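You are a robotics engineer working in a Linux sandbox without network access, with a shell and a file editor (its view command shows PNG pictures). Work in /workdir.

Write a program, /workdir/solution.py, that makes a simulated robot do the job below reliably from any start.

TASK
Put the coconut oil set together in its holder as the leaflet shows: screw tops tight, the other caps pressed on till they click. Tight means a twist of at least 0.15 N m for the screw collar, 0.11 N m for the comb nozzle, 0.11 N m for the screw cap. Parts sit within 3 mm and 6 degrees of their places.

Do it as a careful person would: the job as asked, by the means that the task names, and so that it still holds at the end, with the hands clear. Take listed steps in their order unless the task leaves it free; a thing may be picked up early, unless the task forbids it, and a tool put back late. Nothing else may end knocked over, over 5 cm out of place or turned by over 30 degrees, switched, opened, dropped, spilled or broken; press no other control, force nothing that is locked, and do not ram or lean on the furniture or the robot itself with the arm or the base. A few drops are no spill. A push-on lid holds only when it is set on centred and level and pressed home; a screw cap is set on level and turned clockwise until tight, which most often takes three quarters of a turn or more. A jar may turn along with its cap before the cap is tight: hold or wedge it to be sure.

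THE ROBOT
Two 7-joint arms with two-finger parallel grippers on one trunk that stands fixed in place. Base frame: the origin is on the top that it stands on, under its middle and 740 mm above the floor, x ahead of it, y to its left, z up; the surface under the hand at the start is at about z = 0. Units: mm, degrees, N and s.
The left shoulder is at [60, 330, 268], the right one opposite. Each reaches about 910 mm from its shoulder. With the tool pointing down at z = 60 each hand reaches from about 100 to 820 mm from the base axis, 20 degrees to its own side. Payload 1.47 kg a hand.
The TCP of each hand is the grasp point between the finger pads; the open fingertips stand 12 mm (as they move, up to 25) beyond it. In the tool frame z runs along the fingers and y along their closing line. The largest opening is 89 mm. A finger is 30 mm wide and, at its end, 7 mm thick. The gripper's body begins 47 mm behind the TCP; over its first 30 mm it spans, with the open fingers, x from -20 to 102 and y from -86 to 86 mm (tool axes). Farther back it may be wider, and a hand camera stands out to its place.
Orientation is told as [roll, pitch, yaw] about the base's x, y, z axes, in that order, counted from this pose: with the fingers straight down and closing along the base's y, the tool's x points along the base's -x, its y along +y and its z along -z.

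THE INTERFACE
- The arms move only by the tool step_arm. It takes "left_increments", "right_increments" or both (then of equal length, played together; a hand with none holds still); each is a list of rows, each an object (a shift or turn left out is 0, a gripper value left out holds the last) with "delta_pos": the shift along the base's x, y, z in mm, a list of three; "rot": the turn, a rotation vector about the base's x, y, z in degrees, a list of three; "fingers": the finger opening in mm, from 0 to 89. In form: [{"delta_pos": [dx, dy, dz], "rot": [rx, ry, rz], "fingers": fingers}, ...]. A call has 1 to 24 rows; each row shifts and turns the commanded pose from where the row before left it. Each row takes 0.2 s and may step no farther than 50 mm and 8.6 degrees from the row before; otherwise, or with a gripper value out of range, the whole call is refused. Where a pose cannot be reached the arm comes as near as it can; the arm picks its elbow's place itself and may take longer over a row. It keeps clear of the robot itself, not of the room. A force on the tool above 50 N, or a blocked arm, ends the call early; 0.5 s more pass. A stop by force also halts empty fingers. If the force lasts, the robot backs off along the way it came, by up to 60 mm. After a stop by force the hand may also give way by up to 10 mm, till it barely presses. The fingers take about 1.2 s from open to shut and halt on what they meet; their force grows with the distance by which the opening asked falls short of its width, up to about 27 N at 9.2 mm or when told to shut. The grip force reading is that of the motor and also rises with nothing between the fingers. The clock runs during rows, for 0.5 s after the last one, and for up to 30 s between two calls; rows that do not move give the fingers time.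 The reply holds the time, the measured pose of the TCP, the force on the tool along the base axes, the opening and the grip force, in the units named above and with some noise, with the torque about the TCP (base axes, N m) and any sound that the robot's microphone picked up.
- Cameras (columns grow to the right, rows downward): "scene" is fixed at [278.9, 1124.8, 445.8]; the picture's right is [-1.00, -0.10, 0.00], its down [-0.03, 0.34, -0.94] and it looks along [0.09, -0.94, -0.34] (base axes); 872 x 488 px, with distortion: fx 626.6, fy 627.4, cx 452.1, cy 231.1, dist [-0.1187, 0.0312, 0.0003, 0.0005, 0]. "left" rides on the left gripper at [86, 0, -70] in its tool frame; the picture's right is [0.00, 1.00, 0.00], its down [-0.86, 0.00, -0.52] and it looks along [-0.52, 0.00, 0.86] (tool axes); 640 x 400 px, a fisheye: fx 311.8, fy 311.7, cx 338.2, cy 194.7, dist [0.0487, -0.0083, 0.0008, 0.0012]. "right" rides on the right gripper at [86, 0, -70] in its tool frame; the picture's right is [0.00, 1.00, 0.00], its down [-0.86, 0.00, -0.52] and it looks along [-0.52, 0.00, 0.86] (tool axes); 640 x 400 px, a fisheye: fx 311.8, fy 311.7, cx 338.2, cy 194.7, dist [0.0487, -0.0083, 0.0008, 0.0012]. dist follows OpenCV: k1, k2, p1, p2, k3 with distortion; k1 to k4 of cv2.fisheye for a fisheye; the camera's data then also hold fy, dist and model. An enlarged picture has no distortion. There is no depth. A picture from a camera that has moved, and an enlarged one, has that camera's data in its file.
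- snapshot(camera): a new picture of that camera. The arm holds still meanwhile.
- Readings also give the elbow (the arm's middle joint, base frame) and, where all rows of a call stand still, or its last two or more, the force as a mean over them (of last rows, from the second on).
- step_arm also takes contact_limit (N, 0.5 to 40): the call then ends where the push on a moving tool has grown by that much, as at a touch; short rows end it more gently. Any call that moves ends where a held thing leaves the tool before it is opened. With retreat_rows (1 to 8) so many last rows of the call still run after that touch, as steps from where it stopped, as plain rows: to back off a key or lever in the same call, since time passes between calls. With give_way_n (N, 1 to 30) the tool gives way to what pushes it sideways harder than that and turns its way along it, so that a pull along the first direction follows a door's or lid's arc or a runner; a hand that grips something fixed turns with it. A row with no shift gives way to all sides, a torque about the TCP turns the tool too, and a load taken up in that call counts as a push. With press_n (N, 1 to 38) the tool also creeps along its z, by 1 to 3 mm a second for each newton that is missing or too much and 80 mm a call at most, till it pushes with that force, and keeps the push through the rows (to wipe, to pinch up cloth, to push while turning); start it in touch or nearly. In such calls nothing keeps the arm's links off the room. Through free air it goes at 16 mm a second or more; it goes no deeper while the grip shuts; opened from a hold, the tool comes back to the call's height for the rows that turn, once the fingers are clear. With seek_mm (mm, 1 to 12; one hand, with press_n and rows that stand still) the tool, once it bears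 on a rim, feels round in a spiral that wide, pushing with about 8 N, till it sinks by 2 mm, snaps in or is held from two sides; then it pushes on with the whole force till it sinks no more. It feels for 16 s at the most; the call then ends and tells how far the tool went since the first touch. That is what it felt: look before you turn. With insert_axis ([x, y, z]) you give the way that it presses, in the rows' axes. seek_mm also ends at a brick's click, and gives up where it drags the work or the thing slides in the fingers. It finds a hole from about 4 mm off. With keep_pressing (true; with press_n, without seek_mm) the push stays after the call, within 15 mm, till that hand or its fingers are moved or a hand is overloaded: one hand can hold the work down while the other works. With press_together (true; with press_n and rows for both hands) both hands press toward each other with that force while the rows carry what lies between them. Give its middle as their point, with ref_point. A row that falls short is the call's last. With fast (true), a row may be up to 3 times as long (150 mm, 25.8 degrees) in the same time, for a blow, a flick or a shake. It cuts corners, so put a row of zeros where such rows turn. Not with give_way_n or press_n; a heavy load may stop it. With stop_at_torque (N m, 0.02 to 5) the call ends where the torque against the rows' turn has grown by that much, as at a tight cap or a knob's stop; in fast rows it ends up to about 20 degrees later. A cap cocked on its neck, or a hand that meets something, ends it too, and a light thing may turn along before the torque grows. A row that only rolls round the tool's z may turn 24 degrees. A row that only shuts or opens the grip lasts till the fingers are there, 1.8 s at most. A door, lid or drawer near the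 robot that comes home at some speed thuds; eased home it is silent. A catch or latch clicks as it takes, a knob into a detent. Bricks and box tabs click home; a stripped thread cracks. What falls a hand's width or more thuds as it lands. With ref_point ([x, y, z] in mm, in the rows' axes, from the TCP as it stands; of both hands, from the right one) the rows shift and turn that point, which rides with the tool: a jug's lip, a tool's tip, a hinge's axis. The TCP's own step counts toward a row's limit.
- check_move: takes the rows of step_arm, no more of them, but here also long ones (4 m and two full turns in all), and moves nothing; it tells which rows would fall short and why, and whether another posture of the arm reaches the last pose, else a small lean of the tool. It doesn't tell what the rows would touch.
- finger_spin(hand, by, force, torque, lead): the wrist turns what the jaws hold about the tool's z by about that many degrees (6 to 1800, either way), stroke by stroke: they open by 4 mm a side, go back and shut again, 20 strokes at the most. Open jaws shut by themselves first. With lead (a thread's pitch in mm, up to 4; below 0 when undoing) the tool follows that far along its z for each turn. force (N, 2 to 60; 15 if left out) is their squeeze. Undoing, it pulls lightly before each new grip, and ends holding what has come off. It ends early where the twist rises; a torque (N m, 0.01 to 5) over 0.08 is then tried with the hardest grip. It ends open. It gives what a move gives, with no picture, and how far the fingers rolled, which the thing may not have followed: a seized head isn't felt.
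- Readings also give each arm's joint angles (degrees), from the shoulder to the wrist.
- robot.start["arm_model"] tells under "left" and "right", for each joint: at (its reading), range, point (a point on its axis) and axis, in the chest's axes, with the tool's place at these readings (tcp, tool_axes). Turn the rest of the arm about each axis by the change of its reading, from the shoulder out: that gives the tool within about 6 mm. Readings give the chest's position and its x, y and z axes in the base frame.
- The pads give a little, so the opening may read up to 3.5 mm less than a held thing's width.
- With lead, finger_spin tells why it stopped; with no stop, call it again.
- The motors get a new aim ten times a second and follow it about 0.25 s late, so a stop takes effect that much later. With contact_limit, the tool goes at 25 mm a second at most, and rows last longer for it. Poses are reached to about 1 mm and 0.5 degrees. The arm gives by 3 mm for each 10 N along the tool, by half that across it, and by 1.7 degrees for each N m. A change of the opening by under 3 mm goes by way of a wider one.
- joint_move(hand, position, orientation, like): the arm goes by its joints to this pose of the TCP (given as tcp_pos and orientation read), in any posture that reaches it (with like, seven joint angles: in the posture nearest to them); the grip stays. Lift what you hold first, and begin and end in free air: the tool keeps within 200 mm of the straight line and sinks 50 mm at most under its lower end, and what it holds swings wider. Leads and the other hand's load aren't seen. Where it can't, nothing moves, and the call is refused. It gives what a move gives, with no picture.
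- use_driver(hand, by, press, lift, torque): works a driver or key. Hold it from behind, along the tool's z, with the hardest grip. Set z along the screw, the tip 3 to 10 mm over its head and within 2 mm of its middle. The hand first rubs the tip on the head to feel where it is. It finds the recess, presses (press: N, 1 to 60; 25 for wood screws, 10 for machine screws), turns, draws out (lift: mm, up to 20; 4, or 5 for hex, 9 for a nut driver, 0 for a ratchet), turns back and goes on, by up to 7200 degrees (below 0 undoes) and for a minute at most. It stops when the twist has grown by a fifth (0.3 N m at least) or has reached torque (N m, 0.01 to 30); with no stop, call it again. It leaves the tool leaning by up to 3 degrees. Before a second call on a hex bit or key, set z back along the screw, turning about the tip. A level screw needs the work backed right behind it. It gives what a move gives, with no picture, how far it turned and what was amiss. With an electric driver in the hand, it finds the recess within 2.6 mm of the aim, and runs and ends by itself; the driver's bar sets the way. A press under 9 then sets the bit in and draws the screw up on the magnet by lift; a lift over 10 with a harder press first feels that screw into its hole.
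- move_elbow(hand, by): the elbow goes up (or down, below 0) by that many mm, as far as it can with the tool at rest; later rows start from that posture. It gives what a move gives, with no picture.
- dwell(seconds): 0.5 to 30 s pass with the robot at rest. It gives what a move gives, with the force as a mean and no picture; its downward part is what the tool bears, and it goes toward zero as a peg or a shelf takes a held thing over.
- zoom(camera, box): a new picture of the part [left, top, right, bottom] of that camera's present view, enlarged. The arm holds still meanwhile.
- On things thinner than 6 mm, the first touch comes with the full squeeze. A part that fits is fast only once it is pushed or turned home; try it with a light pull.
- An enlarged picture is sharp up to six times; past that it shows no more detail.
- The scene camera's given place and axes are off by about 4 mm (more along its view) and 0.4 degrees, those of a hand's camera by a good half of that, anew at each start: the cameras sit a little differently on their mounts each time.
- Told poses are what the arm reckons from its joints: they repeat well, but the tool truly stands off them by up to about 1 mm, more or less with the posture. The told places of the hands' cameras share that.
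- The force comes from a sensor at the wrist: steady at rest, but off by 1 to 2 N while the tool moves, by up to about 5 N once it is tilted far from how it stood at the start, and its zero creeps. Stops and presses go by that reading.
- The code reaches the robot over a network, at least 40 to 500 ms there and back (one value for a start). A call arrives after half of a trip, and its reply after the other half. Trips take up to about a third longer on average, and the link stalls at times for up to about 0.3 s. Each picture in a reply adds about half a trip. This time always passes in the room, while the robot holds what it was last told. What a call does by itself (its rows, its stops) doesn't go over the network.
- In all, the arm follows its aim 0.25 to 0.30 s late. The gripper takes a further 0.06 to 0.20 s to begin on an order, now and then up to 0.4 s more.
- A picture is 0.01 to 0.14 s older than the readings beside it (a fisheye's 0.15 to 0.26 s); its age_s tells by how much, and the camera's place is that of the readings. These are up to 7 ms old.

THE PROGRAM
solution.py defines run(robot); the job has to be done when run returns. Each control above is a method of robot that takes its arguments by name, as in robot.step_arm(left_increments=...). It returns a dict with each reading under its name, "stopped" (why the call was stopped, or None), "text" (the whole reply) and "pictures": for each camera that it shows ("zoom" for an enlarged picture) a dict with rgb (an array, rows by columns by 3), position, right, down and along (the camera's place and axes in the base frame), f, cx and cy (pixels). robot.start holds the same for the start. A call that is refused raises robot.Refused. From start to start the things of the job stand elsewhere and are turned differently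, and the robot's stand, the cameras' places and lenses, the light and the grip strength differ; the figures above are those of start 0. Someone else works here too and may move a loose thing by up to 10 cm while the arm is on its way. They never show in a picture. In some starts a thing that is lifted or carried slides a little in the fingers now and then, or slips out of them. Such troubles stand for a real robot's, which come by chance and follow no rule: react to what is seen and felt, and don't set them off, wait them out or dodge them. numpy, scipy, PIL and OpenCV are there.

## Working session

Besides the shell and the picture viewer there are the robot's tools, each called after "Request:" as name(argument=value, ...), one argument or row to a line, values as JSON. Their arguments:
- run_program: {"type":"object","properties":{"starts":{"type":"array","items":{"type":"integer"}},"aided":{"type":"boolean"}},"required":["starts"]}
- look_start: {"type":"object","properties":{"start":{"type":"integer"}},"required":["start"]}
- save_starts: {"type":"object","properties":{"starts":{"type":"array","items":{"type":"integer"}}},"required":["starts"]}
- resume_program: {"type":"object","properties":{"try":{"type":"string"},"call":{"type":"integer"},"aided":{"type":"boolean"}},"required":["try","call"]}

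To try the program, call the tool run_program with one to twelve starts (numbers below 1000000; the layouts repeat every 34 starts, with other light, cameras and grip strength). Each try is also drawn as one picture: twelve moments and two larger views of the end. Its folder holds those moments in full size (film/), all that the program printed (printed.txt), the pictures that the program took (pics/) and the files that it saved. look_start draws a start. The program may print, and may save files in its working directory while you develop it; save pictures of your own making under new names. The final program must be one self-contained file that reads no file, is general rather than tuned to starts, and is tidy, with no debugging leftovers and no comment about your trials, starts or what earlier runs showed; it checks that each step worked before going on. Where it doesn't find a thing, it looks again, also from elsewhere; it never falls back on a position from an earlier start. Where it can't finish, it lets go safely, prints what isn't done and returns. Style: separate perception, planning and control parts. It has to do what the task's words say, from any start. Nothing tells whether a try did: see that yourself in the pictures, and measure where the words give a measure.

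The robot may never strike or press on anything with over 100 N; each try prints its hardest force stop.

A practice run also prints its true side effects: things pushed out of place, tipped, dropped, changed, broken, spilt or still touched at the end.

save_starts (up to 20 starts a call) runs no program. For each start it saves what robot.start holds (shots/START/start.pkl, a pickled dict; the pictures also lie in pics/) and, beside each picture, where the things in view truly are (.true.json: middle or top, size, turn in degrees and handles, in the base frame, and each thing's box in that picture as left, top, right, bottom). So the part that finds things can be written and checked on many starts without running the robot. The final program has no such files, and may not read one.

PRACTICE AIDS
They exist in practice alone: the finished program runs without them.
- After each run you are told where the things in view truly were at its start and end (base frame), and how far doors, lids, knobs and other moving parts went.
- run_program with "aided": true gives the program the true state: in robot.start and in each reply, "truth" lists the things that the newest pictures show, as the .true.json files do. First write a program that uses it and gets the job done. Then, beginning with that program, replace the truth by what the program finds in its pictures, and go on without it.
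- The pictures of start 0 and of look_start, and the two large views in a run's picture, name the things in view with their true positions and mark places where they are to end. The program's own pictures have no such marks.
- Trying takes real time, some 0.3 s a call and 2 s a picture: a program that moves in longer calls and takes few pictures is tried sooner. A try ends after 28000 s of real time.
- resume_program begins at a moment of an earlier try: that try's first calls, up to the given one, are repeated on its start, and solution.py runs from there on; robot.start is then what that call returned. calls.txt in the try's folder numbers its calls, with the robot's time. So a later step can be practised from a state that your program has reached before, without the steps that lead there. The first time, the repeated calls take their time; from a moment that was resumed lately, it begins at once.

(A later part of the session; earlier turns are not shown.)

```bash
cd /workdir && cat src/60_control.py src/62_eye.py src/64_crew.py src/66_scout.py
```

```text
# ======================================================================================
# Control
# ======================================================================================

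class Link:
    """The robot, with its newest readings."""

    def __init__(self, robot):
        self.robot, self.state = robot, robot.start

    def call(self, name, **arguments):
        try:
            reply = getattr(self.robot, name)(**arguments)
        except self.robot.Refused as refusal:
            raise Trouble(f"{name} was refused: {refusal}") from None
        if "left_tcp_pos" in reply:
            self.state = reply
        return reply


class Arm:
    """One arm's motions."""

    def __init__(self, link, name):
        self.link, self.name = link, name
        chest = Pose(link.state["chest position"], np.transpose(link.state["chest axes"]))
        self.chain = Chain(link.state["arm_model"][name], chest)
        self.aim = self.pose

    def reading(self, key):
        return np.array(self.link.state[f"{self.name}_{key}"], float)

    @property
    def pose(self):
        return Pose.from_reading(self.reading("tcp_pos"), self.reading("orientation"))

    @property
    def q(self):
        return self.reading("joint angles")

    @property
    def opening(self):
        return float(self.reading("opening"))

    def play(self, rows, **options):
        """Plays the rows; returns the last reply."""
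        for first in range(0, len(rows), 24):
            reply = self.link.call("step_arm", **{f"{self.name}_increments": rows[first:first + 24]}, **options)
            for row in rows[first:first + 24]:
                self.aim = Pose(self.aim.p + row.get("delta_pos", 0), turn(row.get("rot", (0, 0, 0))) @ self.aim.R)
            if reply["stopped"] or options.keys() & {"press_n", "give_way_n", "ref_point"}:
                self.aim = self.pose
            if reply["stopped"]:
                break
        return reply

    def rows_to(self, pose, step=30.0, step_turn=8.0):
        shift, rotation = pose.p - self.aim.p, turn_vector(pose.R @ self.aim.R.T)
        count = max(1, int(np.ceil(max(np.linalg.norm(shift) / step, np.linalg.norm(rotation) / step_turn))))
        return [{"delta_pos": (shift / count).tolist(), "rot": (rotation / count).tolist()}] * count

    def line(self, pose, step=30.0, **options):
        """A straight move that must not be stopped."""
        reply = self.play(self.rows_to(pose, step), **options)
        if reply["stopped"]:
            raise Trouble(f"the {self.name} hand was stopped on its way")
        if np.linalg.norm(self.pose.p - pose.p) > 6:
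            raise Trouble(f"the {self.name} hand fell short of its aim")

    def bear(self, pose, force, step=2.5, **options):
        """Aims so far past the pose that the tool, held up there, pushes straight down with this force."""
        shift, rotation = self.chain.give(self.q, UP * force)
        return self.play(self.rows_to(Pose(pose.p - shift, turn(-rotation) @ pose.R), step), **options)

    def fingers(self, opening):
        return self.play([{"fingers": float(np.clip(opening, 0, FULL_OPENING))}])

    def rest(self, seconds=0.5):
        return self.link.call("dwell", seconds=seconds)

    def joints(self, goal):
        """A joint move in hops short enough to be played as they are."""
        start = self.q
        p = self.chain.forward(np.linspace(start, goal, 9))[0]
        if segment_distance(p, p[0], p[-1]).max() > 110 or p[:, 2].min() < min(p[0, 2], p[-1, 2]) - 25:
            self.joints((start + goal) / 2)
            return self.joints(goal)
        position, orientation = self.chain.pose(goal).reading()
        reply = self.link.call("joint_move", hand=self.name, position=position, orientation=orientation,
                               like=np.asarray(goal).tolist())
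        self.aim = self.pose if reply["stopped"] else Pose.from_reading(position, orientation)
        if reply["stopped"]:
            raise Trouble(f"the {self.name} arm was stopped on its way")
        return reply


class Eye:
    """A hand's camera; its true place on the hand is found from the sight of the fingers."""

    def __init__(self, link, arm):
        self.link, self.arm = link, arm
        self.lens = Picture(link.state["pictures"][arm.name])
        self.mount = arm.pose.inverse() @ self.lens.pose
        self.tint = table_tint(self.lens.rgb)
        self.calibrated = False

    def camera(self, tool=None):
        return self.lens.moved((tool or self.arm.pose) @ self.mount)

    def glance(self):
        data = self.link.call("snapshot", camera=self.arm.name)["pictures"][self.arm.name]
        return Picture(data, self.arm.pose @ self.mount)

    def look(self, points, margin=0.0):
        """A close-up of these points and of so many mm round them."""
        points = np.vstack([points + margin * side for side in (*np.eye(3), *-np.eye(3))])
        data = self.link.call("zoom", camera=self.arm.name, box=self.camera().box_round(points))["pictures"]["zoom"]
        return CloseUp(Picture(data, self.arm.pose @ self.mount), self.tint, self.arm.pose, self.arm.opening)

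    def calibrate(self):
        """Needs empty fingers, half open and at rest."""
        view = self.look(self.arm.pose @ cuboid((-12, 20), (-44, 44), (-5, 30)).rings.reshape(-1, 3))
        (fingers, tool), knuckles = view.hand
        fitter = Fitter(fingers, [(view.picture, [knuckles])], tool.R)
        fit = fitter.find(tool, (6, 6, 6, 0, 0, 0), 0.8, (4, 4, 4, 0.15, 0.15, 0.15))
        if fit.support > LEAST_SUPPORT:
            self.mount, self.calibrated = fit.pose.inverse() @ tool @ self.mount, True


class Load(NamedTuple):
    """A part in a hand; `grip` is its pose in the tool frame."""

    hand: str
    name: str
    grip: Pose


class Crew:
    """Both arms, moved so that they keep clear of each other and of the things."""

    def __init__(self, robot):
        self.link = Link(robot)
        self.arms = {hand: Arm(self.link, hand) for hand in HANDS}
        self.eyes = {hand: Eye(self.link, arm) for hand, arm in self.arms.items()}
        self.stand = stand_solids([arm.chain.shoulder for arm in self.arms.values()])
        pictures = {camera: Picture(data) for camera, data in robot.start["pictures"].items()}
        self.scene_tint = table_tint(pictures["scene"].rgb)
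        self.first_views = [self.view(camera, picture) for camera, picture in pictures.items()]
        self.world = World(Table(self.first_views))
        self.planner = Planner(self.world, {hand: arm.chain for hand, arm in self.arms.items()})
        self.load = None

    def outlines(self, camera, q=None):
        """What of the robot may hide the table from a camera, with that camera's arm at q or where it is."""
        solids, outlines = list(self.stand), []
        for hand, arm in self.arms.items():
            if hand == camera:
                posture = arm.q if q is None else q
                solids += arm.chain.link_solids(posture)
                outlines += outlines_of(hand_covers(arm.pose if q is None else arm.chain.pose(q), arm.opening))
            else:
                solids += arm.chain.solids(arm.q, arm.opening)
        return outlines + [solid.outline() for solid in solids]

    def view(self, camera, picture=None):
        """A wide view from one of the cameras."""
        if camera in HANDS:
            return View(picture or self.eyes[camera].glance(), self.eyes[camera].tint, self.outlines(camera))
        picture = picture or Picture(self.link.call("snapshot", camera=camera)["pictures"][camera])
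        return View(picture, self.scene_tint, self.outlines(camera), trust=0.3)

    def wake(self):
        """Raises both hands above all that may stand on the table, and half shuts them."""
        for arm in self.arms.values():
            rows = arm.rows_to(arm.pose.shifted(UP * max(340 - arm.pose.p[2], 0)))
            arm.play(rows + [{"fingers": 50.0}, {}, {}])

    def solids(self, hand):
        """An arm as it stands, with its load."""
        arm = self.arms[hand]
        solids = arm.chain.solids(arm.q, arm.opening)
        if self.load and self.load.hand == hand:
            balls = load_balls(self.load.name, arm.pose @ self.load.grip)
            solids.append(Capsule(balls[0, :3], balls[-1, :3], balls[0, 3], SELF_GAP))
        return solids

    def _route(self, hand, goal):
        arm, load = self.arms[hand], self.load if self.load and self.load.hand == hand else None
        body = self.planner.body(hand, arm.opening, load=load and load_balls(load.name, load.grip),
                                 others=self.solids(other_hand(hand)), travelling=True)
        up = load.grip.R[:, 2] if load and is_upright(arm.pose @ load.grip) and is_upright(arm.chain.pose(goal) @ load.grip) else None
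        return body.route(arm.q, goal, up)

    def _reach(self, hand, goals):
        """Brings an arm to the first of these postures that it finds a way to; tells whether it did."""
        for goal in goals:
            route = self._route(hand, goal)
            if route:
                for q in route:
                    self.arms[hand].joints(q)
                return True
        return False

    def _make_room(self, hand, postures):
        other = other_hand(hand)
        wanted = np.vstack([postures, self.arms[hand].q])
        rests = self.planner.rests_for(hand, wanted, self.arms[other].q)
        if not self._reach(other, rests[:2]):
            self.retire(hand)
            self._reach(other, self.planner.rests_for(hand, np.vstack([postures, self.arms[hand].q]), self.arms[other].q)[:3])

    def retire(self, hand):
        """Brings an arm to one of its resting postures."""
        other = other_hand(hand)
        return self._reach(hand, self.planner.rests_for(other, self.arms[other].q, self.arms[hand].q)[:3])

    def travel(self, hand, postures):
        """Brings an arm to the first of these postures, with the other arm out of the way of them all."""
        postures, other = np.atleast_2d(postures), other_hand(hand)
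        if self.planner.room(hand, postures, self.solids(other)) < 45:
            self._make_room(hand, postures)
        if self.planner.room(hand, postures, self.solids(other)) > 0 and self._reach(hand, postures[:1]):
            return
        self._make_room(hand, np.vstack([postures, np.linspace(self.arms[hand].q, postures[0], 6)]))
        if self.planner.room(hand, postures, self.solids(other)) <= 0 or not self._reach(hand, postures[:1]):
            raise Trouble(f"the {hand} arm finds no way")


LEAST_SCORE = 0.15
REACH = 800.0


class Scout:
    """Finds things: picks out candidates in wide views, and goes to where close-ups can bear them out."""

    def __init__(self, crew):
        self.crew, self.world = crew, crew.world
        self.viewpoints = None

    def find_leaflet(self, views):
        """The leaflet is large enough to be told from wide views alone; it faces the robot."""
        guesses = [self.world.places["leaflet"]] if "leaflet" in self.world.places else [
            pose for score, pose in Survey(self.world.table, views).candidates("leaflet", [])
            if score > 0.3 and pose.R[:, 1] @ pose.p > 0]
        if guesses:
            fitter = Fitter(SHAPES["leaflet"], [(view.picture, []) for view in views])
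            self.world.places["leaflet"] = fitter.find(guesses[0], (16, 16, 0, 0, 0, 5), 4, keep=2).pose
            for view in views:
                view.picture.forget_edges()

    def search(self, names, views=(), near=None, fallen=False, rounds=10):
        """Looks for these things, first round the point `near`, till all are found or the views run out."""
        crew, table = self.crew, self.world.table
        survey = Survey(table, list(views) + [crew.view("scene")])
        refuted = {name: [] for name in names}
        self.viewpoints = self.viewpoints or list_viewpoints(crew.planner)
        viewpoints, hands = list(self.viewpoints), [hand for hand in HANDS if crew.arms[hand].pose.p[2] > 100]
        for _ in range(rounds):
            for hand in hands:
                if not crew.eyes[hand].calibrated and abs(crew.arms[hand].opening - 50) < 3:
                    crew.eyes[hand].calibrate()
            survey.views += [crew.view(hand) for hand in hands]
            if "leaflet" not in self.world.places:
                self.find_leaflet(survey.views)
            doubtful = [spot for name in names if name not in self.world.places
                        for spot in self._examine(name, survey, refuted[name], fallen)]
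            if all(name in self.world.places for name in names):
                break
            hands = self._go_and_see(viewpoints, self._wanted(survey, doubtful, near))
            if not hands:
                break
        return survey

    def _examine(self, name, survey, refuted, fallen):
        """Takes close-ups of a thing's candidates; returns the spots that call for a better view."""
        if name == "pump" and not fallen:
            return self._examine_block(refuted)
        doubtful = []
        for score, guess in survey.candidates(name, outlines_of(self.world.covers())):
            if score < LEAST_SCORE or sum(np.linalg.norm(guess.p - spot) < 20 for spot, _ in refuted) >= 2:
                continue
            corners = guess @ SHAPES[name].corners
            view = self._close_up(guess.p, corners, SHAPES[name].height / 2 if fallen else 0, refuted)
            pose = view and view.identify(name, guess, self.world.covers(), fallen)
            if pose:
                self.world.places[name] = pose
                return []
            doubtful.append((score, guess.p))
        return doubtful

    def _examine_block(self, refuted):
        """The pump stands in one of the block's holes."""
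        if "block" not in self.world.places:
            return []
        block, covers = self.world.places["block"], self.world.covers()
        holes = [block @ hole for hole in BLOCK_HOLES]
        view = self._close_up(block.p + UP * 70, np.vstack([hole @ SHAPES["pump"].corners[-200:] for hole in holes]), 0, refuted)
        if view:
            fit = max((view.track("pump", hole, covers, 6) for hole in holes), key=lambda fit: fit.support)
            if view.bears_out("pump", fit, covers):
                self.world.places["pump"] = fit.pose
                return []
        return [(0.5, block.p)]

    def _close_up(self, spot, corners, margin, refuted):
        """A close-up from the hand that sees the spot best, unless it has been looked at from there before."""
        table, known = self.world.table, outlines_of(self.world.covers())
        probes = corners[::max(1, len(corners) // 40)]
        cell = tuple(np.clip(((table.pose.inverse() @ spot)[:2] + table.half) / CELL, 0, np.array(table.cells.shape[:2]) - 1).astype(int))

        def quality(hand):
            camera = self.crew.eyes[hand].camera()
            hidden = ndimage.binary_dilation(table.shadow(camera.pose.p, self.crew.outlines(hand) + known, spot[2] + 8), iterations=3)
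            seen_before = any(np.linalg.norm(spot - at) < 20 and np.linalg.norm(camera.pose.p - eye) < 50 for at, eye in refuted)
            return 0.0 if hidden[cell] or seen_before else np.percentile(sharpness(camera, probes), 25)

        best, hand = max((quality(hand), hand) for hand in HANDS)
        if best < SHARP_ENOUGH:
            return None
        view = self.crew.eyes[hand].look(corners, 22 + margin)
        refuted.append((spot, view.picture.pose.p))
        return view

    def _wanted(self, survey, doubtful, near):
        """A coarse map of where another view would help."""
        table, known = self.world.table, outlines_of(self.world.covers())
        cells = table.cells[::COARSE, ::COARSE]
        seen = sum(weight for _, weight in survey.weights(8, known))[::COARSE, ::COARSE]
        reach = np.min([np.linalg.norm((cells - arm.chain.shoulder)[..., :2], axis=2) for arm in self.crew.arms.values()], 0)
        wanted = np.exp(-seen / 0.2) * np.clip((REACH - reach) / 150, 0, 1) * np.clip(table.margin(cells) / 150, 0, 1)
        if near is not None:
            wanted *= 0.1 + 3 * np.exp(-(np.linalg.norm((cells - near)[..., :2], axis=2) / 150) ** 2)
        for score, spot in doubtful:
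            distance = np.linalg.norm((cells - spot)[..., :2], axis=2)
            wanted += 25 * score * (distance < 1.1 * COARSE * CELL)
        return wanted

    def _go_and_see(self, viewpoints, wanted):
        """Moves a hand to the best of the viewpoints left; returns a list of the hands that have moved."""
        crew, known = self.crew, outlines_of(self.world.covers())
        for _ in range(4):
            index = best_viewpoint(viewpoints, self.world.table, wanted, lambda v: crew.eyes[v.hand].camera(v.tool),
                                   lambda v: crew.outlines(v.hand, v.q) + known)
            if index is None:
                break
            viewpoint = viewpoints.pop(index)
            if crew.load and crew.load.hand == viewpoint.hand:
                continue
            try:
                crew.travel(viewpoint.hand, viewpoint.q)
                return [viewpoint.hand]
            except Trouble as trouble:
                print(trouble)
        return []
```

```bash
cd /workdir && cat src/30_camera.py src/32_colours.py src/34_shapes.py src/35_things.py
```

```text
# ======================================================================================
# Perception: pictures
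# ======================================================================================

class Picture:
    """An image with its camera's pose and lens."""

    def __init__(self, data, pose=None):
        self.rgb = np.ascontiguousarray(data["rgb"][..., :3])
        self.height, self.width = self.rgb.shape[:2]
        told = Rotation.from_matrix(np.transpose([data["right"], data["down"], data["along"]])).as_matrix()
        self.pose = pose or Pose(data["position"], told)
        self.focus = np.array([data["f"], data.get("fy", data["f"])])
        self.dist = np.array(data["dist"], float) if data.get("dist") is not None else None
        self.centre = np.array([data["cx"], data["cy"]]) - (0.0 if self.dist is None else 0.5)
        self.fisheye = data.get("model") == "fisheye"
        self.spread_edges = {}

    def moved(self, pose):
        """The same camera somewhere else."""
        other = copy.copy(self)
        other.pose = pose
        return other

    def forget_edges(self):
        self.spread_edges = {}
        for name in ("slopes", "directed_edges"):
            self.__dict__.pop(name, None)

    def project(self, points):
        """Pixels of points; points far outside the lens's field land far outside the image."""
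        x, y, z = np.moveaxis((np.asarray(points, float) - self.pose.p) @ self.pose.R, -1, 0)
        off = np.hypot(x, y) + 1e-9
        angle = np.arctan2(off, z)
        if self.fisheye:
            near = np.minimum(angle, 1.4)
            radius = angle * (1 + np.polyval(np.r_[self.dist[3::-1], 0], near ** 2))
        else:
            radius = np.tan(np.minimum(angle, 1.5))
            if self.dist is not None:
                radius = radius * (1 + np.polyval([self.dist[4], self.dist[1], self.dist[0], 0], np.minimum(radius, 1) ** 2))
        return np.stack([x, y], -1) * (radius / off)[..., None] * self.focus + self.centre

    def rays(self, pixels):
        """Unit directions of pixels."""
        flat = (np.asarray(pixels, float) - self.centre) / self.focus
        radius = np.linalg.norm(flat, axis=-1, keepdims=True) + 1e-9
        angles = np.linspace(0, 1.4 if self.fisheye else 1.3, 1500)
        table = (self.project(self.pose @ np.c_[np.sin(angles), 0 * angles, np.cos(angles)])[:, 0]
                 - self.centre[0]) / self.focus[0]
        angle = np.interp(radius, table, angles)
        return np.concatenate([flat / radius * np.sin(angle), np.cos(angle)], -1) @ self.pose.R.T

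    def inside(self, pixels, border=0):
        return ((pixels >= border) & (pixels <= [self.width - 1 - border, self.height - 1 - border])).all(-1)

    def box_round(self, points, most=6.0):
        """The part of the view to enlarge so as to see these points."""
        pixels = self.project(points)
        size = np.array([self.width, self.height], float)
        half = np.maximum((pixels.max(0) - pixels.min(0)) / 2, size / most / 2)
        middle = (pixels.max(0) + pixels.min(0)) / 2
        low, high = np.clip(middle - half, 0, size - 8), np.clip(middle + half, 8, size)
        return [int(round(v)) for v in (*low, *high)]

    def slopes(self):
        """Colour gradients along the columns and rows, in units of what makes a clear edge."""
        smooth = cv2.GaussianBlur(np.sqrt(self.rgb.astype(np.float32) + 12), (0, 0), 1.0)
        slopes = [cv2.Sobel(smooth, cv2.CV_32F, *order, ksize=1) for order in ((1, 0), (0, 1))]
        grain = np.median(np.linalg.norm(np.dstack(slopes), axis=2))
        return [slope / (0.1 + 2 * grain) for slope in slopes]

    def edges_near(self, pixels, normals, width):
        """How far along its normal each pixel's likeliest edge lies, and how clear that is (0 to 1)."""
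        steps = np.arange(-np.ceil(2.5 * width), np.ceil(2.5 * width) + 1)
        tangents = normals[:, ::-1] * [1, -1]
        spots = (pixels[:, None, None] + steps[:, None, None] * normals[:, None, None]
                 + np.array([-2, 0, 2])[:, None] * tangents[:, None, None]).astype(np.float32).reshape(len(pixels), -1, 2)
        dx, dy = (cv2.remap(slope, spots, None, cv2.INTER_LINEAR).reshape(len(pixels), -1, 3, 3).mean(2) for slope in self.slopes)
        across, along = (np.linalg.norm(dx * v[:, :1, None] + dy * v[:, 1:, None], axis=2) for v in (normals, tangents))
        before, here, after = across[:, :-2], across[:, 1:-1], across[:, 2:]
        clear = np.maximum(here - 2 * along[:, 1:-1], 0) * ((here >= before) & (here > after))
        offsets = steps[1:-1] + 0.5 * (after - before) / np.maximum(2 * here - before - after, 1e-6)
        best = np.argmax(np.sqrt(clear) * np.exp(-(steps[1:-1] / width) ** 2 / 2), 1)[:, None]
        clear, offsets = (np.take_along_axis(v, best, 1)[:, 0] for v in (clear, offsets))
        return np.where(clear > 0, offsets, 0), clear ** 2 / (clear ** 2 + 1)

    def directed_edges(self):
        """The clearness of edges, sorted into eight directions."""
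        dx, dy = self.slopes
        xx, yy, xy = (cv2.blur((a * b).sum(2), (3, 3)) for a, b in ((dx, dx), (dy, dy), (dx, dy)))
        power, angle = np.hypot(xx - yy, 2 * xy), np.arctan2(2 * xy, xx - yy)
        clear = power / (power + 4)
        return [clear * np.exp(4 * (np.cos(angle - k * np.pi / 4) - 1)).astype(np.float32) for k in range(8)]

    def edginess(self, pixels, normals, blur):
        """How clear an edge with these normals runs within `blur` pixels of each pixel."""
        shrink = max(1, int(blur / 2))
        if (shrink, round(blur / shrink)) not in self.spread_edges:
            size = shrink * round(blur / shrink) | 1
            maps = [cv2.dilate(edges, np.ones((size, size)))[::shrink, ::shrink] for edges in self.directed_edges]
            maps = [cv2.GaussianBlur(m, (0, 0), 0.8) - 0.6 * cv2.GaussianBlur(m, (0, 0), 6) for m in maps]
            self.spread_edges[shrink, round(blur / shrink)] = np.pad(maps, ((0, 0), (1, 1), (1, 1)))
        maps = self.spread_edges[shrink, round(blur / shrink)]
        spots = np.clip(pixels / shrink + 1.5, 0, np.array(maps.shape[:0:-1]) - 1).astype(int)
        return maps[np.round(heading(normals) / 22.5).astype(int) % 8, spots[..., 1], spots[..., 0]]


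def log_tints(rgb):
    """Blueness, greenness and lightness, on a logarithmic scale."""
    red, green, blue = np.moveaxis(np.log(rgb.astype(np.float32) + 6), -1, 0)
    return np.stack([blue - red, green - (red + blue) / 2, (red + green + blue) / 3], -1)


def tints(rgb):
    return log_tints(cv2.GaussianBlur(rgb.astype(np.float32), (0, 0), 0.8))


def table_tint(rgb):
    """The tint of the table, which is the bluest large area in a wide view."""
    pixels = tints(rgb)[::4, ::4].reshape(-1, 3)
    pixels = pixels[pixels[:, 2] > np.percentile(pixels[:, 2], 80) - 0.9]
    tint = np.median(pixels[pixels[:, 0] > np.percentile(pixels[:, 0], 92) - 0.1], 0)
    for _ in range(3):
        tint = np.median(pixels[np.abs(pixels[:, 0] - tint[0]) < 0.09], 0)
    return tint


COLOURS = {
    "table": ((-0.13, 0.18), (-0.07, 0.07), (-0.75, 1.0)),
    "pale": ((-0.56, -0.19), (-0.11, 0.08), (-0.45, 1.2)),
    "dark": ((-0.5, -0.05), (-0.1, 0.1), (-3.0, -0.6)),
    "brown": ((-1.2, -0.45), (-0.15, 0.06), (-1.4, -0.3)),
    "blue": ((0.15, 1.2), (-0.15, 0.07), (-1.4, -0.25)),
    "green": ((-0.8, -0.15), (0.22, 0.9), (-1.6, 0.0)),
    "red": ((-2.0, -0.7), (-0.9, -0.2), (-1.5, 0.2)),
    "gold": ((-2.2, -0.6), (0.14, 0.5), (-1.6, 0.4)),
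    "orange": ((-1.6, -0.9), (-0.04, 0.15), (-1.0, 0.3)),
    "wood": ((-1.3, -0.65), (0.02, 0.22), (-0.8, 0.6)),
}
COLOUR_EDGES = np.array([0.08, 0.05, 0.2], np.float32)


def likeness(relative_tints, colour):
    """How well tints, less the table's, match a colour: 1 within its ranges, fading to 0 beyond them."""
    low, high = np.array(COLOURS[colour], np.float32).T
    return np.clip(np.minimum(relative_tints - low, high - relative_tints) / COLOUR_EDGES + 0.5, 0, 1).prod(-1)


# ======================================================================================
# Perception: shapes and their edges
# ======================================================================================

ROUND = 48


def circle(radius, z):
    angles = np.linspace(0, 2 * np.pi, ROUND, endpoint=False)
    return np.c_[radius * np.cos(angles), radius * np.sin(angles), np.full(ROUND, z)]


def rectangle(x, y, z, rounding=0.0):
    """A ring of corners; x and y are (from, to)."""
    corners = []
    for k, (cx, cy) in enumerate(((x[1], y[1]), (x[0], y[1]), (x[0], y[0]), (x[1], y[0]))):
        middle = np.array([cx, cy, z]) - rounding * np.sqrt(2) * level(90 * k + 45)
        corners += [middle + rounding * level(90 * k + a) for a in (np.linspace(0, 90, 5) if rounding else (0,))]
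    return np.array(corners)


def lathe(*profile):
    """A convex solid of revolution from (radius, height) pairs, bottom first."""
    return Piece([circle(r, z) for r, z in profile])


def cuboid(x, y, z, creases=True):
    return Piece([rectangle(x, y, height) for height in z], creases)


class Piece:
    """A convex solid spanned by rings of corners, with its edges and the faces beside them."""

    def __init__(self, rings, creases=True):
        self.rings = rings = np.array(rings, float)
        after = np.roll(rings, -1, 1)
        sides = unit(np.cross(after[1:] - rings[:-1], rings[1:] - after[:-1]))
        ends = [unit(np.cross(rings[k], after[k]).sum(0)) * sign for k, sign in ((0, -1), (-1, 1))]
        faces = np.concatenate([np.broadcast_to(ends[0], rings[:1].shape), sides, np.broadcast_to(ends[1], rings[:1].shape)])
        self.edges = np.concatenate([np.stack([rings, after, faces[:-1], faces[1:]], 2),
                                     np.stack([rings[:-1], rings[1:], np.roll(sides, 1, 1), sides], 2)]).reshape(-1, 4, 3)
        self.sharp = creases & ((self.edges[:, 2] * self.edges[:, 3]).sum(1) < 0.8)
        self.normals = np.vstack([sides.reshape(-1, 3), ends])
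        self.offsets = (self.normals * np.vstack([rings[:-1].reshape(-1, 3), rings[0, 0], rings[-1, 0]])).sum(1)
        self.middle = (rings.max((0, 1)) + rings.min((0, 1))) / 2
        self.reach = np.linalg.norm(rings - self.middle, axis=2).max()

    def solid(self, pose, pad):
        """The cylinder or the hull that stands for the piece as an obstacle."""
        corners = self.rings.reshape(-1, 3)
        low, high = corners.min(0), corners.max(0)
        if self.rings.shape[1] == ROUND:
            return Cylinder(pose, high[0], low[2], high[2], pad)
        if self.rings.shape[1] == 4 and np.ptp(self.rings[..., :2], axis=0).any():
            return Hull(pose @ corners, pad)
        return Box(pose @ Pose([*self.middle[:2], low[2]]), high - low, pad)

    def hides(self, points, eye, grown):
        hidden = segment_distance(self.middle, points, eye) < self.reach + 2 * max(grown, 0)
        outside = points[hidden] @ self.normals.T - self.offsets - grown
        change = (eye - points[hidden]) @ self.normals.T
        crossing = -outside / np.where(np.abs(change) < 1e-9, 1e-9, change)
        enters = np.where(change < 0, crossing, 0).max(1, initial=0)
        hidden[hidden] = enters < np.where(change >= 0, crossing, 1).min(1, initial=1)
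        return hidden


class Shape:
    """Convex pieces, and lines that lie on their faces: (corners, the face's normal) each."""

    def __init__(self, pieces, lines=()):
        self.pieces = pieces
        marks = [np.stack(np.broadcast_arrays(corners[:-1], corners[1:], normal, normal), 1) for corners, normal in lines]
        self.edges = np.concatenate([piece.edges for piece in pieces] + marks)
        self.sharp = np.concatenate([piece.sharp for piece in pieces] + [np.ones(len(m), bool) for m in marks])
        self.corners = np.vstack([piece.rings.reshape(-1, 3) for piece in pieces])
        self.middle = (self.corners.max(0) + self.corners.min(0)) / 2
        self.height = self.corners[:, 2].max()

    def hides(self, pose, points, eye, grown):
        """Which points the shape, at this pose and grown by so much, hides from the eye."""
        back = pose.inverse()
        points, eye = back @ points, back @ eye
        return np.any([piece.hides(points, eye, grown) for piece in self.pieces], 0)

    def outline(self, pose, picture, covers=(), count=300):
        """Points on the edges that the picture should show, and the edges' directions, in the shape's frame."""
        eye = pose.inverse() @ picture.pose.p
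        a, b, one, other = np.moveaxis(self.edges, 1, 0)
        sight = unit(eye - a)
        facing = np.stack([(one * sight).sum(1), (other * sight).sum(1)])
        shown = (facing.prod(0) < 0) | (self.sharp & (facing.min(0) > 0.08))
        a, b = a[shown], b[shown]
        lengths = np.r_[0, np.cumsum(np.linalg.norm(np.cross(b - a, sight[shown]), axis=1) / np.linalg.norm(eye - a, axis=1))]
        at = np.interp((np.arange(8 * count) + 0.5) / (8 * count) * lengths[-1], lengths, np.arange(len(lengths)))
        index = np.minimum(at.astype(int), len(a) - 1)
        points = a[index] + (at - index)[:, None] * (b - a)[index]
        seen = np.flatnonzero(picture.inside(picture.project(pose @ points), 3))
        seen = seen[::max(1, len(seen) // count)]
        seen = seen[~self.hides(Pose(), points[seen], eye, -0.1)]
        for shape, place in covers:
            seen = seen[~shape.hides(place, pose @ points[seen], picture.pose.p, 0.3)]
        return points[seen], unit(b - a)[index[seen]]


def loop(corners, normal=UP):
    return np.vstack([corners, corners[:1]]), np.array(normal, float)


@functools.lru_cache(maxsize=64)
def finger_shape(opening):
    """The fingers' ends as the hand camera sees them, in the tool frame."""
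    tip, half, pieces = np.sqrt(55.9 ** 2 - (opening / 2 - 8.5) ** 2) - 30.9, opening / 2, []
    for side in (-1, 1):
        for width, end, layer, chamfer in ((15.7, -2.0, (0.13, 2.2), 2.75), (16.4, -0.73, (2.1, 6.9), 2.75),
                                           (8.3, -12.44, (6.0, 13.87), 0.01)):
            y = sorted(side * (half + v) for v in layer)
            pieces.append(Piece([rectangle((-x, x), y, tip + z) for x, z in
                                 ((width, -38), (width, end - chamfer), (width - chamfer, end))], creases=False))
    return Shape(pieces)


@functools.lru_cache(maxsize=64)
def knuckle_shape(opening):
    """What else of the gripper hides things from the hand camera, in the tool frame."""
    tip, half = fingertip(opening), opening / 2
    pieces = [cuboid((-21, 21), (-52, 52), (-130, PALM + 1))]
    for side in (-1, 1):
        spans = ((-75, (8, 90)), (tip - 58, (max(half - 16, 4), half + 36)), (tip - 37, (half, half + 20)))
        pieces.append(Piece([rectangle((-17, 18), sorted(side * v for v in y), z) for z, y in spans[::2]]))
    return Shape(pieces)


def hand_covers(tool, opening):
    """The parts of a hand that hide things from its own camera, each with its pose."""
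    return [(finger_shape(round(opening, 1)), tool), (knuckle_shape(round(opening, 1)), tool)]


def outlines_of(covers):
    return [pose @ piece.rings.reshape(-1, 3) for shape, pose in covers for piece in shape.pieces]


def bottle_shape(width, shoulder, neck, bore, label):
    half, top, bend = width / 2, shoulder + 14, 3.9
    rings = [(bend * np.sin(a), bend - bend * np.cos(a)) for a in np.linspace(0.2, np.pi / 2, 4)]
    rings += [(r, shoulder - z) for r, z in rings[::-1]]
    body = Piece([rectangle(*[(bend - r - half, half + r - bend)] * 2, z, r) for r, z in rings])
    reach, low = label
    stripes = [(turn(UP * a) @ [[half + 0.3] * 2, [-reach, reach], [low + z] * 2]).T for a in range(0, 360, 90)
               for z in (0, 2.4, 27.6, 30)]
    return Shape([body, lathe((neck, shoulder - 1), (neck, top))],
                 [loop(circle(bore, top))] + [(ends, unit(ends.sum(0) * [1, 1, 0])) for ends in stripes])


def rounded(radius, height, rounding):
    """The profile of a cylinder whose top edge is rounded."""
    return [(radius, 0)] + [(radius - rounding * (1 - np.cos(a)), height - rounding * (1 - np.sin(a)))
                            for a in np.linspace(0, np.pi / 2, 5)]


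def mouth(radius):
    """The rim of the opening in a part's underside."""
    return loop(circle(radius, 0), -UP)


POCKETS = {"brown": (-82.25, 43.55), "white": (0.0, 37.55), "blue": (78.2, 29.55)}
BLOCK_HOLES = (Pose((-26, 0, 8)), Pose((26, 0, 8)))
SHAPES = {
    "leaflet": Shape([Piece([rectangle((-210, 210), (-97, -94), 2), rectangle((-210, 210), (52, 55), 264)], creases=False),
                      Piece([rectangle((-205, 205), (-80, 97), 0), rectangle((-150, 150), (45, 55), 230)], creases=False)]),
    "block": Shape([cuboid((-50.1, 50.1), (-20, 20), (4, 66)), cuboid((-55.2, 55.2), (-28, 28), (0, 4.5))],
                   [loop(circle(5.7, 66) + hole.p * [1, 0, 0]) for hole in BLOCK_HOLES]),
    "holder": Shape([cuboid((-125, 125), (-40, 40), (0, 32))],
                    [loop(rectangle((x - w / 2, x + w / 2), (-w / 2, w / 2), 32)) for x, w in POCKETS.values()]),
    "brown": bottle_shape(42, 74, 9.35, 7.15, (17, 36.8)),
    "white": bottle_shape(36, 84, 9.35, 7.15, (14.5, 46.8)),
    "blue": bottle_shape(28, 58, 7.35, 5.15, (11.4, 22.6)),
    "pump": Shape([lathe((1.55, 0), (1.55, 33)), lathe((1.55, 32), (4.45, 38), (4.45, 58)), lathe((9.55, 58), (9.55, 59.5)),
                   lathe((6.2, 59), (5.3, 71.5)), lathe((2, 71), (2, 82.4), (1.4, 83))]),
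    "roller": Shape([lathe((3.9, 0), (4.75, 0.85), (4.75, 6.5)), lathe((7.42, 6), (7.42, 14.1), (5.0, 16.6)),
                     lathe((5, 15), (4.3, 16.6), (2.5, 18.3), (0.5, 19))]),
    "collar": Shape([lathe((13.1, 0), (13.1, 14.9)), lathe((10.55, 14), (10.55, 19.9), (9.57, 21))],
                    [loop(circle(6.87, 21)), mouth(10.6)]),
    "nozzle": Shape([lathe((13.48, 0), (13.48, 13.9), (5.45, 19.85)), lathe((5.45, 19.8), (4.5, 62)),
                     lathe((2.8, 61), (2.8, 70.5), (1.85, 72)), cuboid((4, 20.5), (-0.7, 0.7), (24.5, 56), creases=False)],
                    [mouth(10.6)]),
    "cap": Shape([lathe(*rounded(11.5, 29, 1.3))], [mouth(8.5)]),
    "tip": Shape([lathe(*rounded(6.35, 16, 1.4))], [mouth(3.2)]),
    "button": Shape([lathe(*rounded(7.9, 16, 0.95))], [mouth(2.3)]),
    "hood": Shape([lathe(*rounded(13.15, 34, 1.05))], [mouth(10.7)]),
}
```

```bash
cd /workdir && cat src/36_fitting.py src/40_survey.py src/42_closeups.py
```

```text
# ======================================================================================
# Perception: fitting a shape to the edges in pictures
# ======================================================================================

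class Fit:
    """A pose found in pictures, and the share of the shape's edges that they bear out."""

    def __init__(self, pose, support=0.0, count=0):
        self.pose, self.support, self.count = pose, support, count


class Fitter:
    """Fits one shape; `views` pairs each picture with the (shape, pose) of what may cover it.

    A change of pose has six numbers: a shift in mm and a turn in degrees about the shape's middle,
    both in `axes`. `slack` tells how large each of them may be; 0 fixes it.
    """

    def __init__(self, shape, views, axes=np.eye(3)):
        self.shape, self.views, self.axes = shape, views, axes

    def changed(self, pose, change):
        return pose.turned(self.axes @ change[3:], pose @ self.shape.middle).shifted(self.axes @ change[:3])

    def edges(self, pose, count):
        """For each view: the picture, the points on the edges, their pixels and the normals there."""
        for picture, covers in self.views:
            points, along = self.shape.outline(pose, picture, covers, count)
            if len(points):
                pixels = picture.project(pose @ points)
                tangent = unit(picture.project(pose @ (points + 0.1 * along)) - pixels)
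                yield picture, pose @ points, pixels, tangent[:, ::-1] * [1, -1]

    def search(self, pose, slack, step, keep=3):
        """The best few poses on a grid whose steps move the shape by about `step` mm."""
        middle = pose @ self.shape.middle
        arm = np.linalg.norm(self.shape.corners - self.shape.middle, axis=1).mean()
        steps = np.r_[[step] * 3, [np.degrees(step / arm)] * 3]
        grid = np.stack(np.meshgrid(*[np.arange(-n, n + 1) * s for n, s in zip(np.round(slack / steps), steps)],
                                    indexing="ij"), -1)
        changes = grid.reshape(-1, 6)
        rotations = turn(changes[:, 3:] @ self.axes.T).astype(np.float32)
        centres = (middle + changes[:, :3] @ self.axes.T).astype(np.float32)
        score = np.zeros(len(changes))
        for picture, points, _, normals in self.edges(pose, 130):
            blur = step * picture.focus[0] / np.linalg.norm(middle - picture.pose.p)
            moved = (points - middle).astype(np.float32) @ rotations.transpose(0, 2, 1) + centres[:, None]
            score += picture.edginess(picture.project(moved), normals, blur).sum(1)
        score = score.reshape(grid.shape[:-1])
        peaks = np.flatnonzero(score == ndimage.maximum_filter(score, 3))
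        return [self.changed(pose, changes[i]) for i in peaks[np.argsort(-score.ravel()[peaks])][:keep]]

    def refine(self, pose, slack, reach, prior=None):
        """Draws the shape onto the edges that lie within about `reach` mm."""
        free, prior = np.asarray(slack) > 0, prior or pose
        weights = 1 / np.asarray(slack, float)[free]
        support = count = 0
        for share in (1, 1, 0.6, 0.4, 0.25, 0.15, 0.1):
            middle = pose @ self.shape.middle
            spent = np.r_[(middle - prior @ self.shape.middle) @ self.axes, turn_vector(pose.R @ prior.R.T) @ self.axes]
            rows, misses, support, count = [np.diag(weights)], [-spent[free] * weights], 0, 0
            for picture, points, pixels, normals in self.edges(pose, 300):
                scale = picture.focus[0] / np.linalg.norm(middle - picture.pose.p)
                width = max(share * reach * scale, 1.2)
                offsets, strength = picture.edges_near(pixels, normals, width)
                pull = np.stack([((picture.project(points + 0.05 * axis) - pixels) * normals).sum(1) / 0.05
                                 for axis in self.axes.T], 1)
                J = np.c_[pull, np.radians(np.cross((points - middle) @ self.axes, pull))][:, free]
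                trust = np.sqrt(strength) / (1 + (offsets / width) ** 2) / (2 * width)
                rows.append(J * trust[:, None])
                misses.append(offsets * trust)
                support += (strength * np.exp(-(offsets / max(0.2 * scale, 1.2)) ** 2 / 2)).sum()
                count += len(points)
            change = np.zeros(6)
            change[free] = np.linalg.lstsq(np.vstack(rows), np.concatenate(misses), rcond=None)[0]
            pose = self.changed(pose, change)
        return Fit(pose, support / max(count, 1), count)

    def find(self, pose, span, step, slack=None, keep=3):
        """Searches within `span` of the pose and refines what it finds."""
        span = np.array(span, float)
        slack = span if slack is None else np.array(slack, float)
        fits = [self.refine(found, slack, 1.2 * step, pose) for found in self.search(pose, span, step, keep)]
        return max(fits, key=lambda fit: fit.support)


# ======================================================================================
# Perception: finding things on the table by their colours
# ======================================================================================

CELL = 4.0
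WIDEST_ANGLE = 56.0


def large_parts(mask, least):
    labels = ndimage.label(mask)[0]
    return (np.bincount(labels.ravel()) > least)[labels] & (labels > 0)


class Table:
    """The rectangle of the table top, with a grid of cells on it."""

    def __init__(self, views):
        plane = np.stack(np.meshgrid(np.arange(-800, 1400, 8.0), np.arange(-1300, 1300, 8.0), [0], indexing="ij"), -1)[:, :, 0]
        seen = plane[large_parts(sum(view.sample(view.bare_table(), plane) for view in views) > 0, 500)]
        if len(seen) < 2000:
            raise Trouble("the table is not in sight")
        angles = np.arange(-45, 45, 0.5)
        yaw = min(angles, key=lambda a: np.prod(np.ptp(np.percentile(seen[::3] @ turn(UP * a), [0.3, 99.7], 0), axis=0)[:2]))
        low, high = np.percentile(seen @ turn(UP * yaw), [0.05, 99.95], 0)
        self.pose, self.half = Pose.upright(turn(UP * yaw) @ (low + high) / 2, yaw), (high - low)[:2] / 2
        along = [np.arange(-half, half, CELL) for half in self.half]
        self.cells = self.pose @ np.stack(np.meshgrid(*along, [0], indexing="ij"), -1)[:, :, 0]

    def walls(self):
        """Nothing is known to be free beyond the edges that lie ahead of the robot."""
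        edges = [(sign * self.pose.R[:, k], self.half[k]) for k in (0, 1) for sign in (-1, 1)]
        return [Wall(normal, normal @ self.pose.p + half - 20) for normal, half in edges if normal[0] > 0.5]

    def margin(self, points):
        """How far inside the table's edges the points lie."""
        return (self.half - np.abs((self.pose.inverse() @ points)[..., :2])).min(-1)

    def shadow(self, eye, outlines, z, stride=1):
        """Which cells, raised to the height z, are hidden from the eye by solids with these outlines."""
        mask = np.zeros(self.cells[::stride, ::stride].shape[:2], np.uint8)
        for points in outlines:
            points = points[points[:, 2] < eye[2] - 10]
            if len(points) > 2 and points[:, 2].max() > z:
                cast = eye + (points - eye) * ((eye[2] - z) / (eye[2] - np.maximum(points[:, 2:], z)))
                index = ((self.pose.inverse() @ cast)[:, :2] + self.half) / (CELL * stride)
                cv2.fillConvexPoly(mask, cv2.convexHull(np.round(index[:, ::-1]).astype(np.int32)), 1)
        return mask > 0


def sharpness(picture, points):
    """Pixels to the millimetre at these points; 0 where they are not in the picture."""
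    sight = points - picture.pose.p
    distance = np.linalg.norm(sight, axis=-1)
    ahead = sight @ picture.pose.R[:, 2] > distance * np.cos(np.radians(WIDEST_ANGLE))
    return picture.focus[0] / distance * (ahead & picture.inside(picture.project(points), 3))


class View:
    """A wide picture with its colours taken relative to the table's, and the outlines of the robot at that time."""

    def __init__(self, picture, tint, robot=(), trust=1.0):
        self.picture, self.robot, self.trust = picture, robot, trust
        self.tints = (tints(picture.rgb) - tint).astype(np.float16)
        self.layers = {}

    def sample(self, image, points):
        return cv2.remap(image, self.picture.project(points).astype(np.float32), None, cv2.INTER_LINEAR)

    def bare_table(self):
        """The large areas of the table's colour."""
        smooth = cv2.blur(self.tints.astype(np.float32), (3, 3))
        mask = cv2.morphologyEx((likeness(smooth, "table") > 0.5).astype(np.uint8), cv2.MORPH_OPEN, np.ones((5, 5)))
        return large_parts(mask, 0.015 * mask.size).astype(np.uint8)

    def layer(self, table, z):
        """The tints seen at the table's cells raised to the height z, and how much each of them counts."""
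        if z not in self.layers:
            eye, points = self.picture.pose.p, table.cells + UP * z
            behind = eye + (points - eye) * eye[2] / (eye[2] - z)
            weight = self.trust * sharpness(self.picture, points) ** 2 * np.where(table.margin(behind) > 10, 1, 0.1)
            weight[ndimage.binary_dilation(table.shadow(eye, self.robot, z), iterations=3)] = 0
            self.layers[z] = np.dstack([self.sample(self.tints.astype(np.float32), points), weight]).astype(np.float16)
        layer = self.layers[z].astype(np.float32)
        return layer[..., :3], layer[..., 3]


def disc(radius):
    return lambda x, y: np.hypot(x, y) - radius


def slab(x_half, y_from, y_to):
    return lambda x, y: np.maximum(np.abs(x) - x_half, np.maximum(y_from - y, y - y_to))


class Template(NamedTuple):
    """A thing's colour, and its cross sections as (height, distance from the section's rim)."""

    colour: str
    sections: tuple
    yaws: range = range(1)


TEMPLATES = {
    "leaflet": Template("pale", ((8, slab(210, -96, -40)), (60, slab(210, -67, -30)), (130, slab(210, -27, 4))), range(0, 360, 5)),
    "holder": Template("pale", ((8, slab(125, -40, 40)), (28, slab(125, -40, 40))), range(0, 180, 6)),
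    "block": Template("wood", ((28, slab(50, -20, 20)), (60, slab(50, -20, 20))), range(0, 180, 12)),
    "brown": Template("brown", ((8, disc(21)), (28, disc(21)))),
    "white": Template("pale", ((8, disc(18)), (28, disc(18)), (60, disc(18)))),
    "blue": Template("blue", ((8, disc(14)),)),
    "nozzle": Template("green", ((8, disc(12)),)),
    "hood": Template("orange", ((8, disc(12)), (28, disc(12)))),
    "collar": Template("gold", ((8, disc(12)),)),
    "tip": Template("red", ((8, disc(6)),)),
    "button": Template("dark", ((8, disc(8)),)),
    "roller": Template("pale", ((8, disc(7)),)),
    "cap": Template("pale", ((28, disc(10)),)),
    "pump": Template("pale", ((8, disc(7)),)),
}


def kernel(section, yaw):
    """Weights that average over a section, less half the average over a ring round it."""
    x, y = np.meshgrid(*[np.arange(-62, 63) * CELL] * 2, indexing="ij")
    c, s = level(yaw)[:2]
    distance = section(c * x + s * y, c * y - s * x)
    inside, ring = distance <= -1, (distance > 5) & (distance < 15)
    cut = 62 - int(np.maximum(np.abs(x), np.abs(y))[ring].max() / CELL)
    return (inside / inside.sum() - 0.5 * ring / ring.sum())[cut:125 - cut, cut:125 - cut].astype(np.float32)


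class Survey:
    """What some wide views together tell of the things on the table."""

    def __init__(self, table, views=()):
        self.table, self.views = table, list(views)

    def weights(self, z, known):
        """For each view the tints at the height z, and their weights where no known thing is in the way."""
        for view in self.views:
            seen, weight = view.layer(self.table, z)
            hidden = ndimage.binary_dilation(self.table.shadow(view.picture.pose.p, known, z), iterations=1)
            yield seen, weight * ~hidden

    def evidence(self, z, colour, known):
        """Positive where the views agree on the colour at the height z, negative where they see the table."""
        votes, total = 0.0, 0.02
        for seen, weight in self.weights(z, known):
            match, bare = likeness(seen, colour), likeness(seen, "table")
            votes, total = votes + weight * (match - bare), total + weight * (match + bare + 0.3)
        return votes / total

    def candidates(self, name, known, most=4):
        """The likeliest poses of a thing with their scores, best first."""
        template = TEMPLATES[name]
        layers = [(self.evidence(z, template.colour, known), section) for z, section in template.sections]
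        best, best_yaw = np.full(layers[0][0].shape, -np.inf, np.float32), np.zeros(layers[0][0].shape)
        for yaw in template.yaws:
            score = sum(cv2.filter2D(layer, -1, kernel(section, yaw), borderType=cv2.BORDER_CONSTANT)
                        for layer, section in layers) / len(layers)
            best_yaw[score > best] = yaw
            best = np.maximum(best, score)
        best[self.table.margin(self.table.cells) < 20] = -1
        peaks = np.argwhere(best == ndimage.maximum_filter(best, 9))
        peaks = sorted(map(tuple, peaks), key=lambda peak: -best[peak])[:most]
        return [(float(best[peak]), Pose.upright(self.table.cells[peak], self.table.pose.yaw + best_yaw[peak])) for peak in peaks]


# ======================================================================================
# Perception: telling and measuring things in enlarged pictures
# ======================================================================================

LEAST_SUPPORT = 0.45
LEAST_COLOUR = 0.2
YAW_PERIODS = {"holder": 360, "block": 180, "brown": 90, "white": 90, "blue": 90}
LYING_TILTS = {"pump": (97.9, 72.2), "nozzle": (100.6,)}
STANDS_ON_ITS_HEAD = ("cap", "collar", "tip", "button", "hood")


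def on_table(name, middle, attitude):
    """The pose of a thing that rests on the table in this attitude."""
    pose = Pose(middle - attitude @ SHAPES[name].middle, attitude)
    return pose.shifted(-UP * (pose @ SHAPES[name].corners)[:, 2].min())


class CloseUp:
    """An enlarged picture from a hand's camera; shifts are reckoned in the level axes of that hand."""

    def __init__(self, picture, tint, tool, opening):
        self.picture, self.tint, self.tool = picture, tint, tool
        self.hand = hand_covers(tool, opening)
        self.axes = turn(UP * heading(np.cross(tool.R[:, 1], -UP)))

    def fitter(self, name, covers, axes=None):
        return Fitter(SHAPES[name], [(self.picture, self.hand + covers)], self.axes if axes is None else axes)

    def colour_at(self, points, colour):
        pixels = self.picture.project(points).astype(np.float32)[None]
        patch = cv2.remap(cv2.blur(self.picture.rgb, (3, 3)), pixels, None, cv2.INTER_LINEAR, borderMode=cv2.BORDER_REPLICATE)
        return likeness(log_tints(patch[0]) - self.tint, colour)

    def colour_share(self, name, pose, covers):
        """How much of a thing's inside, as seen, has its colour."""
        rim = SHAPES[name].outline(pose, self.picture, self.hand + covers, 120)[0]
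        if not len(rim):
            return 0.0
        core = np.outer(np.clip(rim[:, 2], 3, SHAPES[name].height - 3), UP)
        return float(self.colour_at(pose @ (0.6 * rim + 0.4 * core), TEMPLATES[name].colour).mean())

    def bears_out(self, name, fit, covers):
        return (fit.support > LEAST_SUPPORT and fit.count > 60
                and (name == "cap" or self.colour_share(name, fit.pose, covers) > LEAST_COLOUR))

    def comb_turned(self, pose):
        """The nozzle's pose, turned about its axis to where its teeth are seen."""
        shape, eye = SHAPES["nozzle"], self.picture.pose.p
        teeth = np.array([(x, 0, z) for x in np.linspace(7, 19, 7) for z in np.linspace(26, 55, 16)])

        def seen_green(turned):
            points = turned @ teeth
            beyond = eye + 1.3 * (points - eye)
            clear = ~np.any([piece.hides(turned.inverse() @ beyond, turned.inverse() @ eye, 0.5) for piece in shape.pieces[:3]], 0)
            for cover, place in self.hand:
                clear &= ~cover.hides(place, points, eye, 0.5)
            return ((self.colour_at(points, "green") - 0.1) * clear).sum()

        return max((pose @ Pose.upright((0, 0, 0), yaw) for yaw in range(0, 360, 4)), key=seen_green)

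    def track(self, name, pose, covers, reach, turn_by=0.0):
        """The fit of a thing that stands or lies within `reach` mm and `turn_by` degrees of this pose."""
        turn_by = turn_by if name in YAW_PERIODS or 20 < pose.tilt < 160 else 0.0
        step = max(0.6, reach / 9, np.ptp(SHAPES[name].corners) / 150)
        return self.fitter(name, covers).find(pose, (reach, reach, 0, 0, 0, turn_by), step)

    def identify(self, name, guess, covers, fallen=False):
        """The pose of the thing if it stands near the guess, or has `fallen` there; else None."""
        if name in ("holder", "block"):
            fits = [self.track(name, guess @ Pose.upright((0, 0, 0), yaw), covers, 16, 8) for yaw in range(0, YAW_PERIODS[name], 180)]
        else:
            fits = [self.track(name, Pose.upright(guess.p, yaw), covers, 14, 15) for yaw in range(0, YAW_PERIODS.get(name, 1), 30)]
        if fallen:
            attitudes = [turn(UP * yaw) @ turn([0, tilt, 0]) for tilt in LYING_TILTS.get(name, (90,)) for yaw in range(0, 360, 30)]
            attitudes += [turn([0, 180, 0])] * (name in STANDS_ON_ITS_HEAD)
            fits += [self.track(name, on_table(name, guess.p, attitude), covers, 10 + SHAPES[name].height / 3, 15) for attitude in attitudes]
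        fit = max(fits, key=lambda fit: fit.support)
        if not self.bears_out(name, fit, covers):
            return None
        return self.comb_turned(fit.pose) if name == "nozzle" else fit.pose
```

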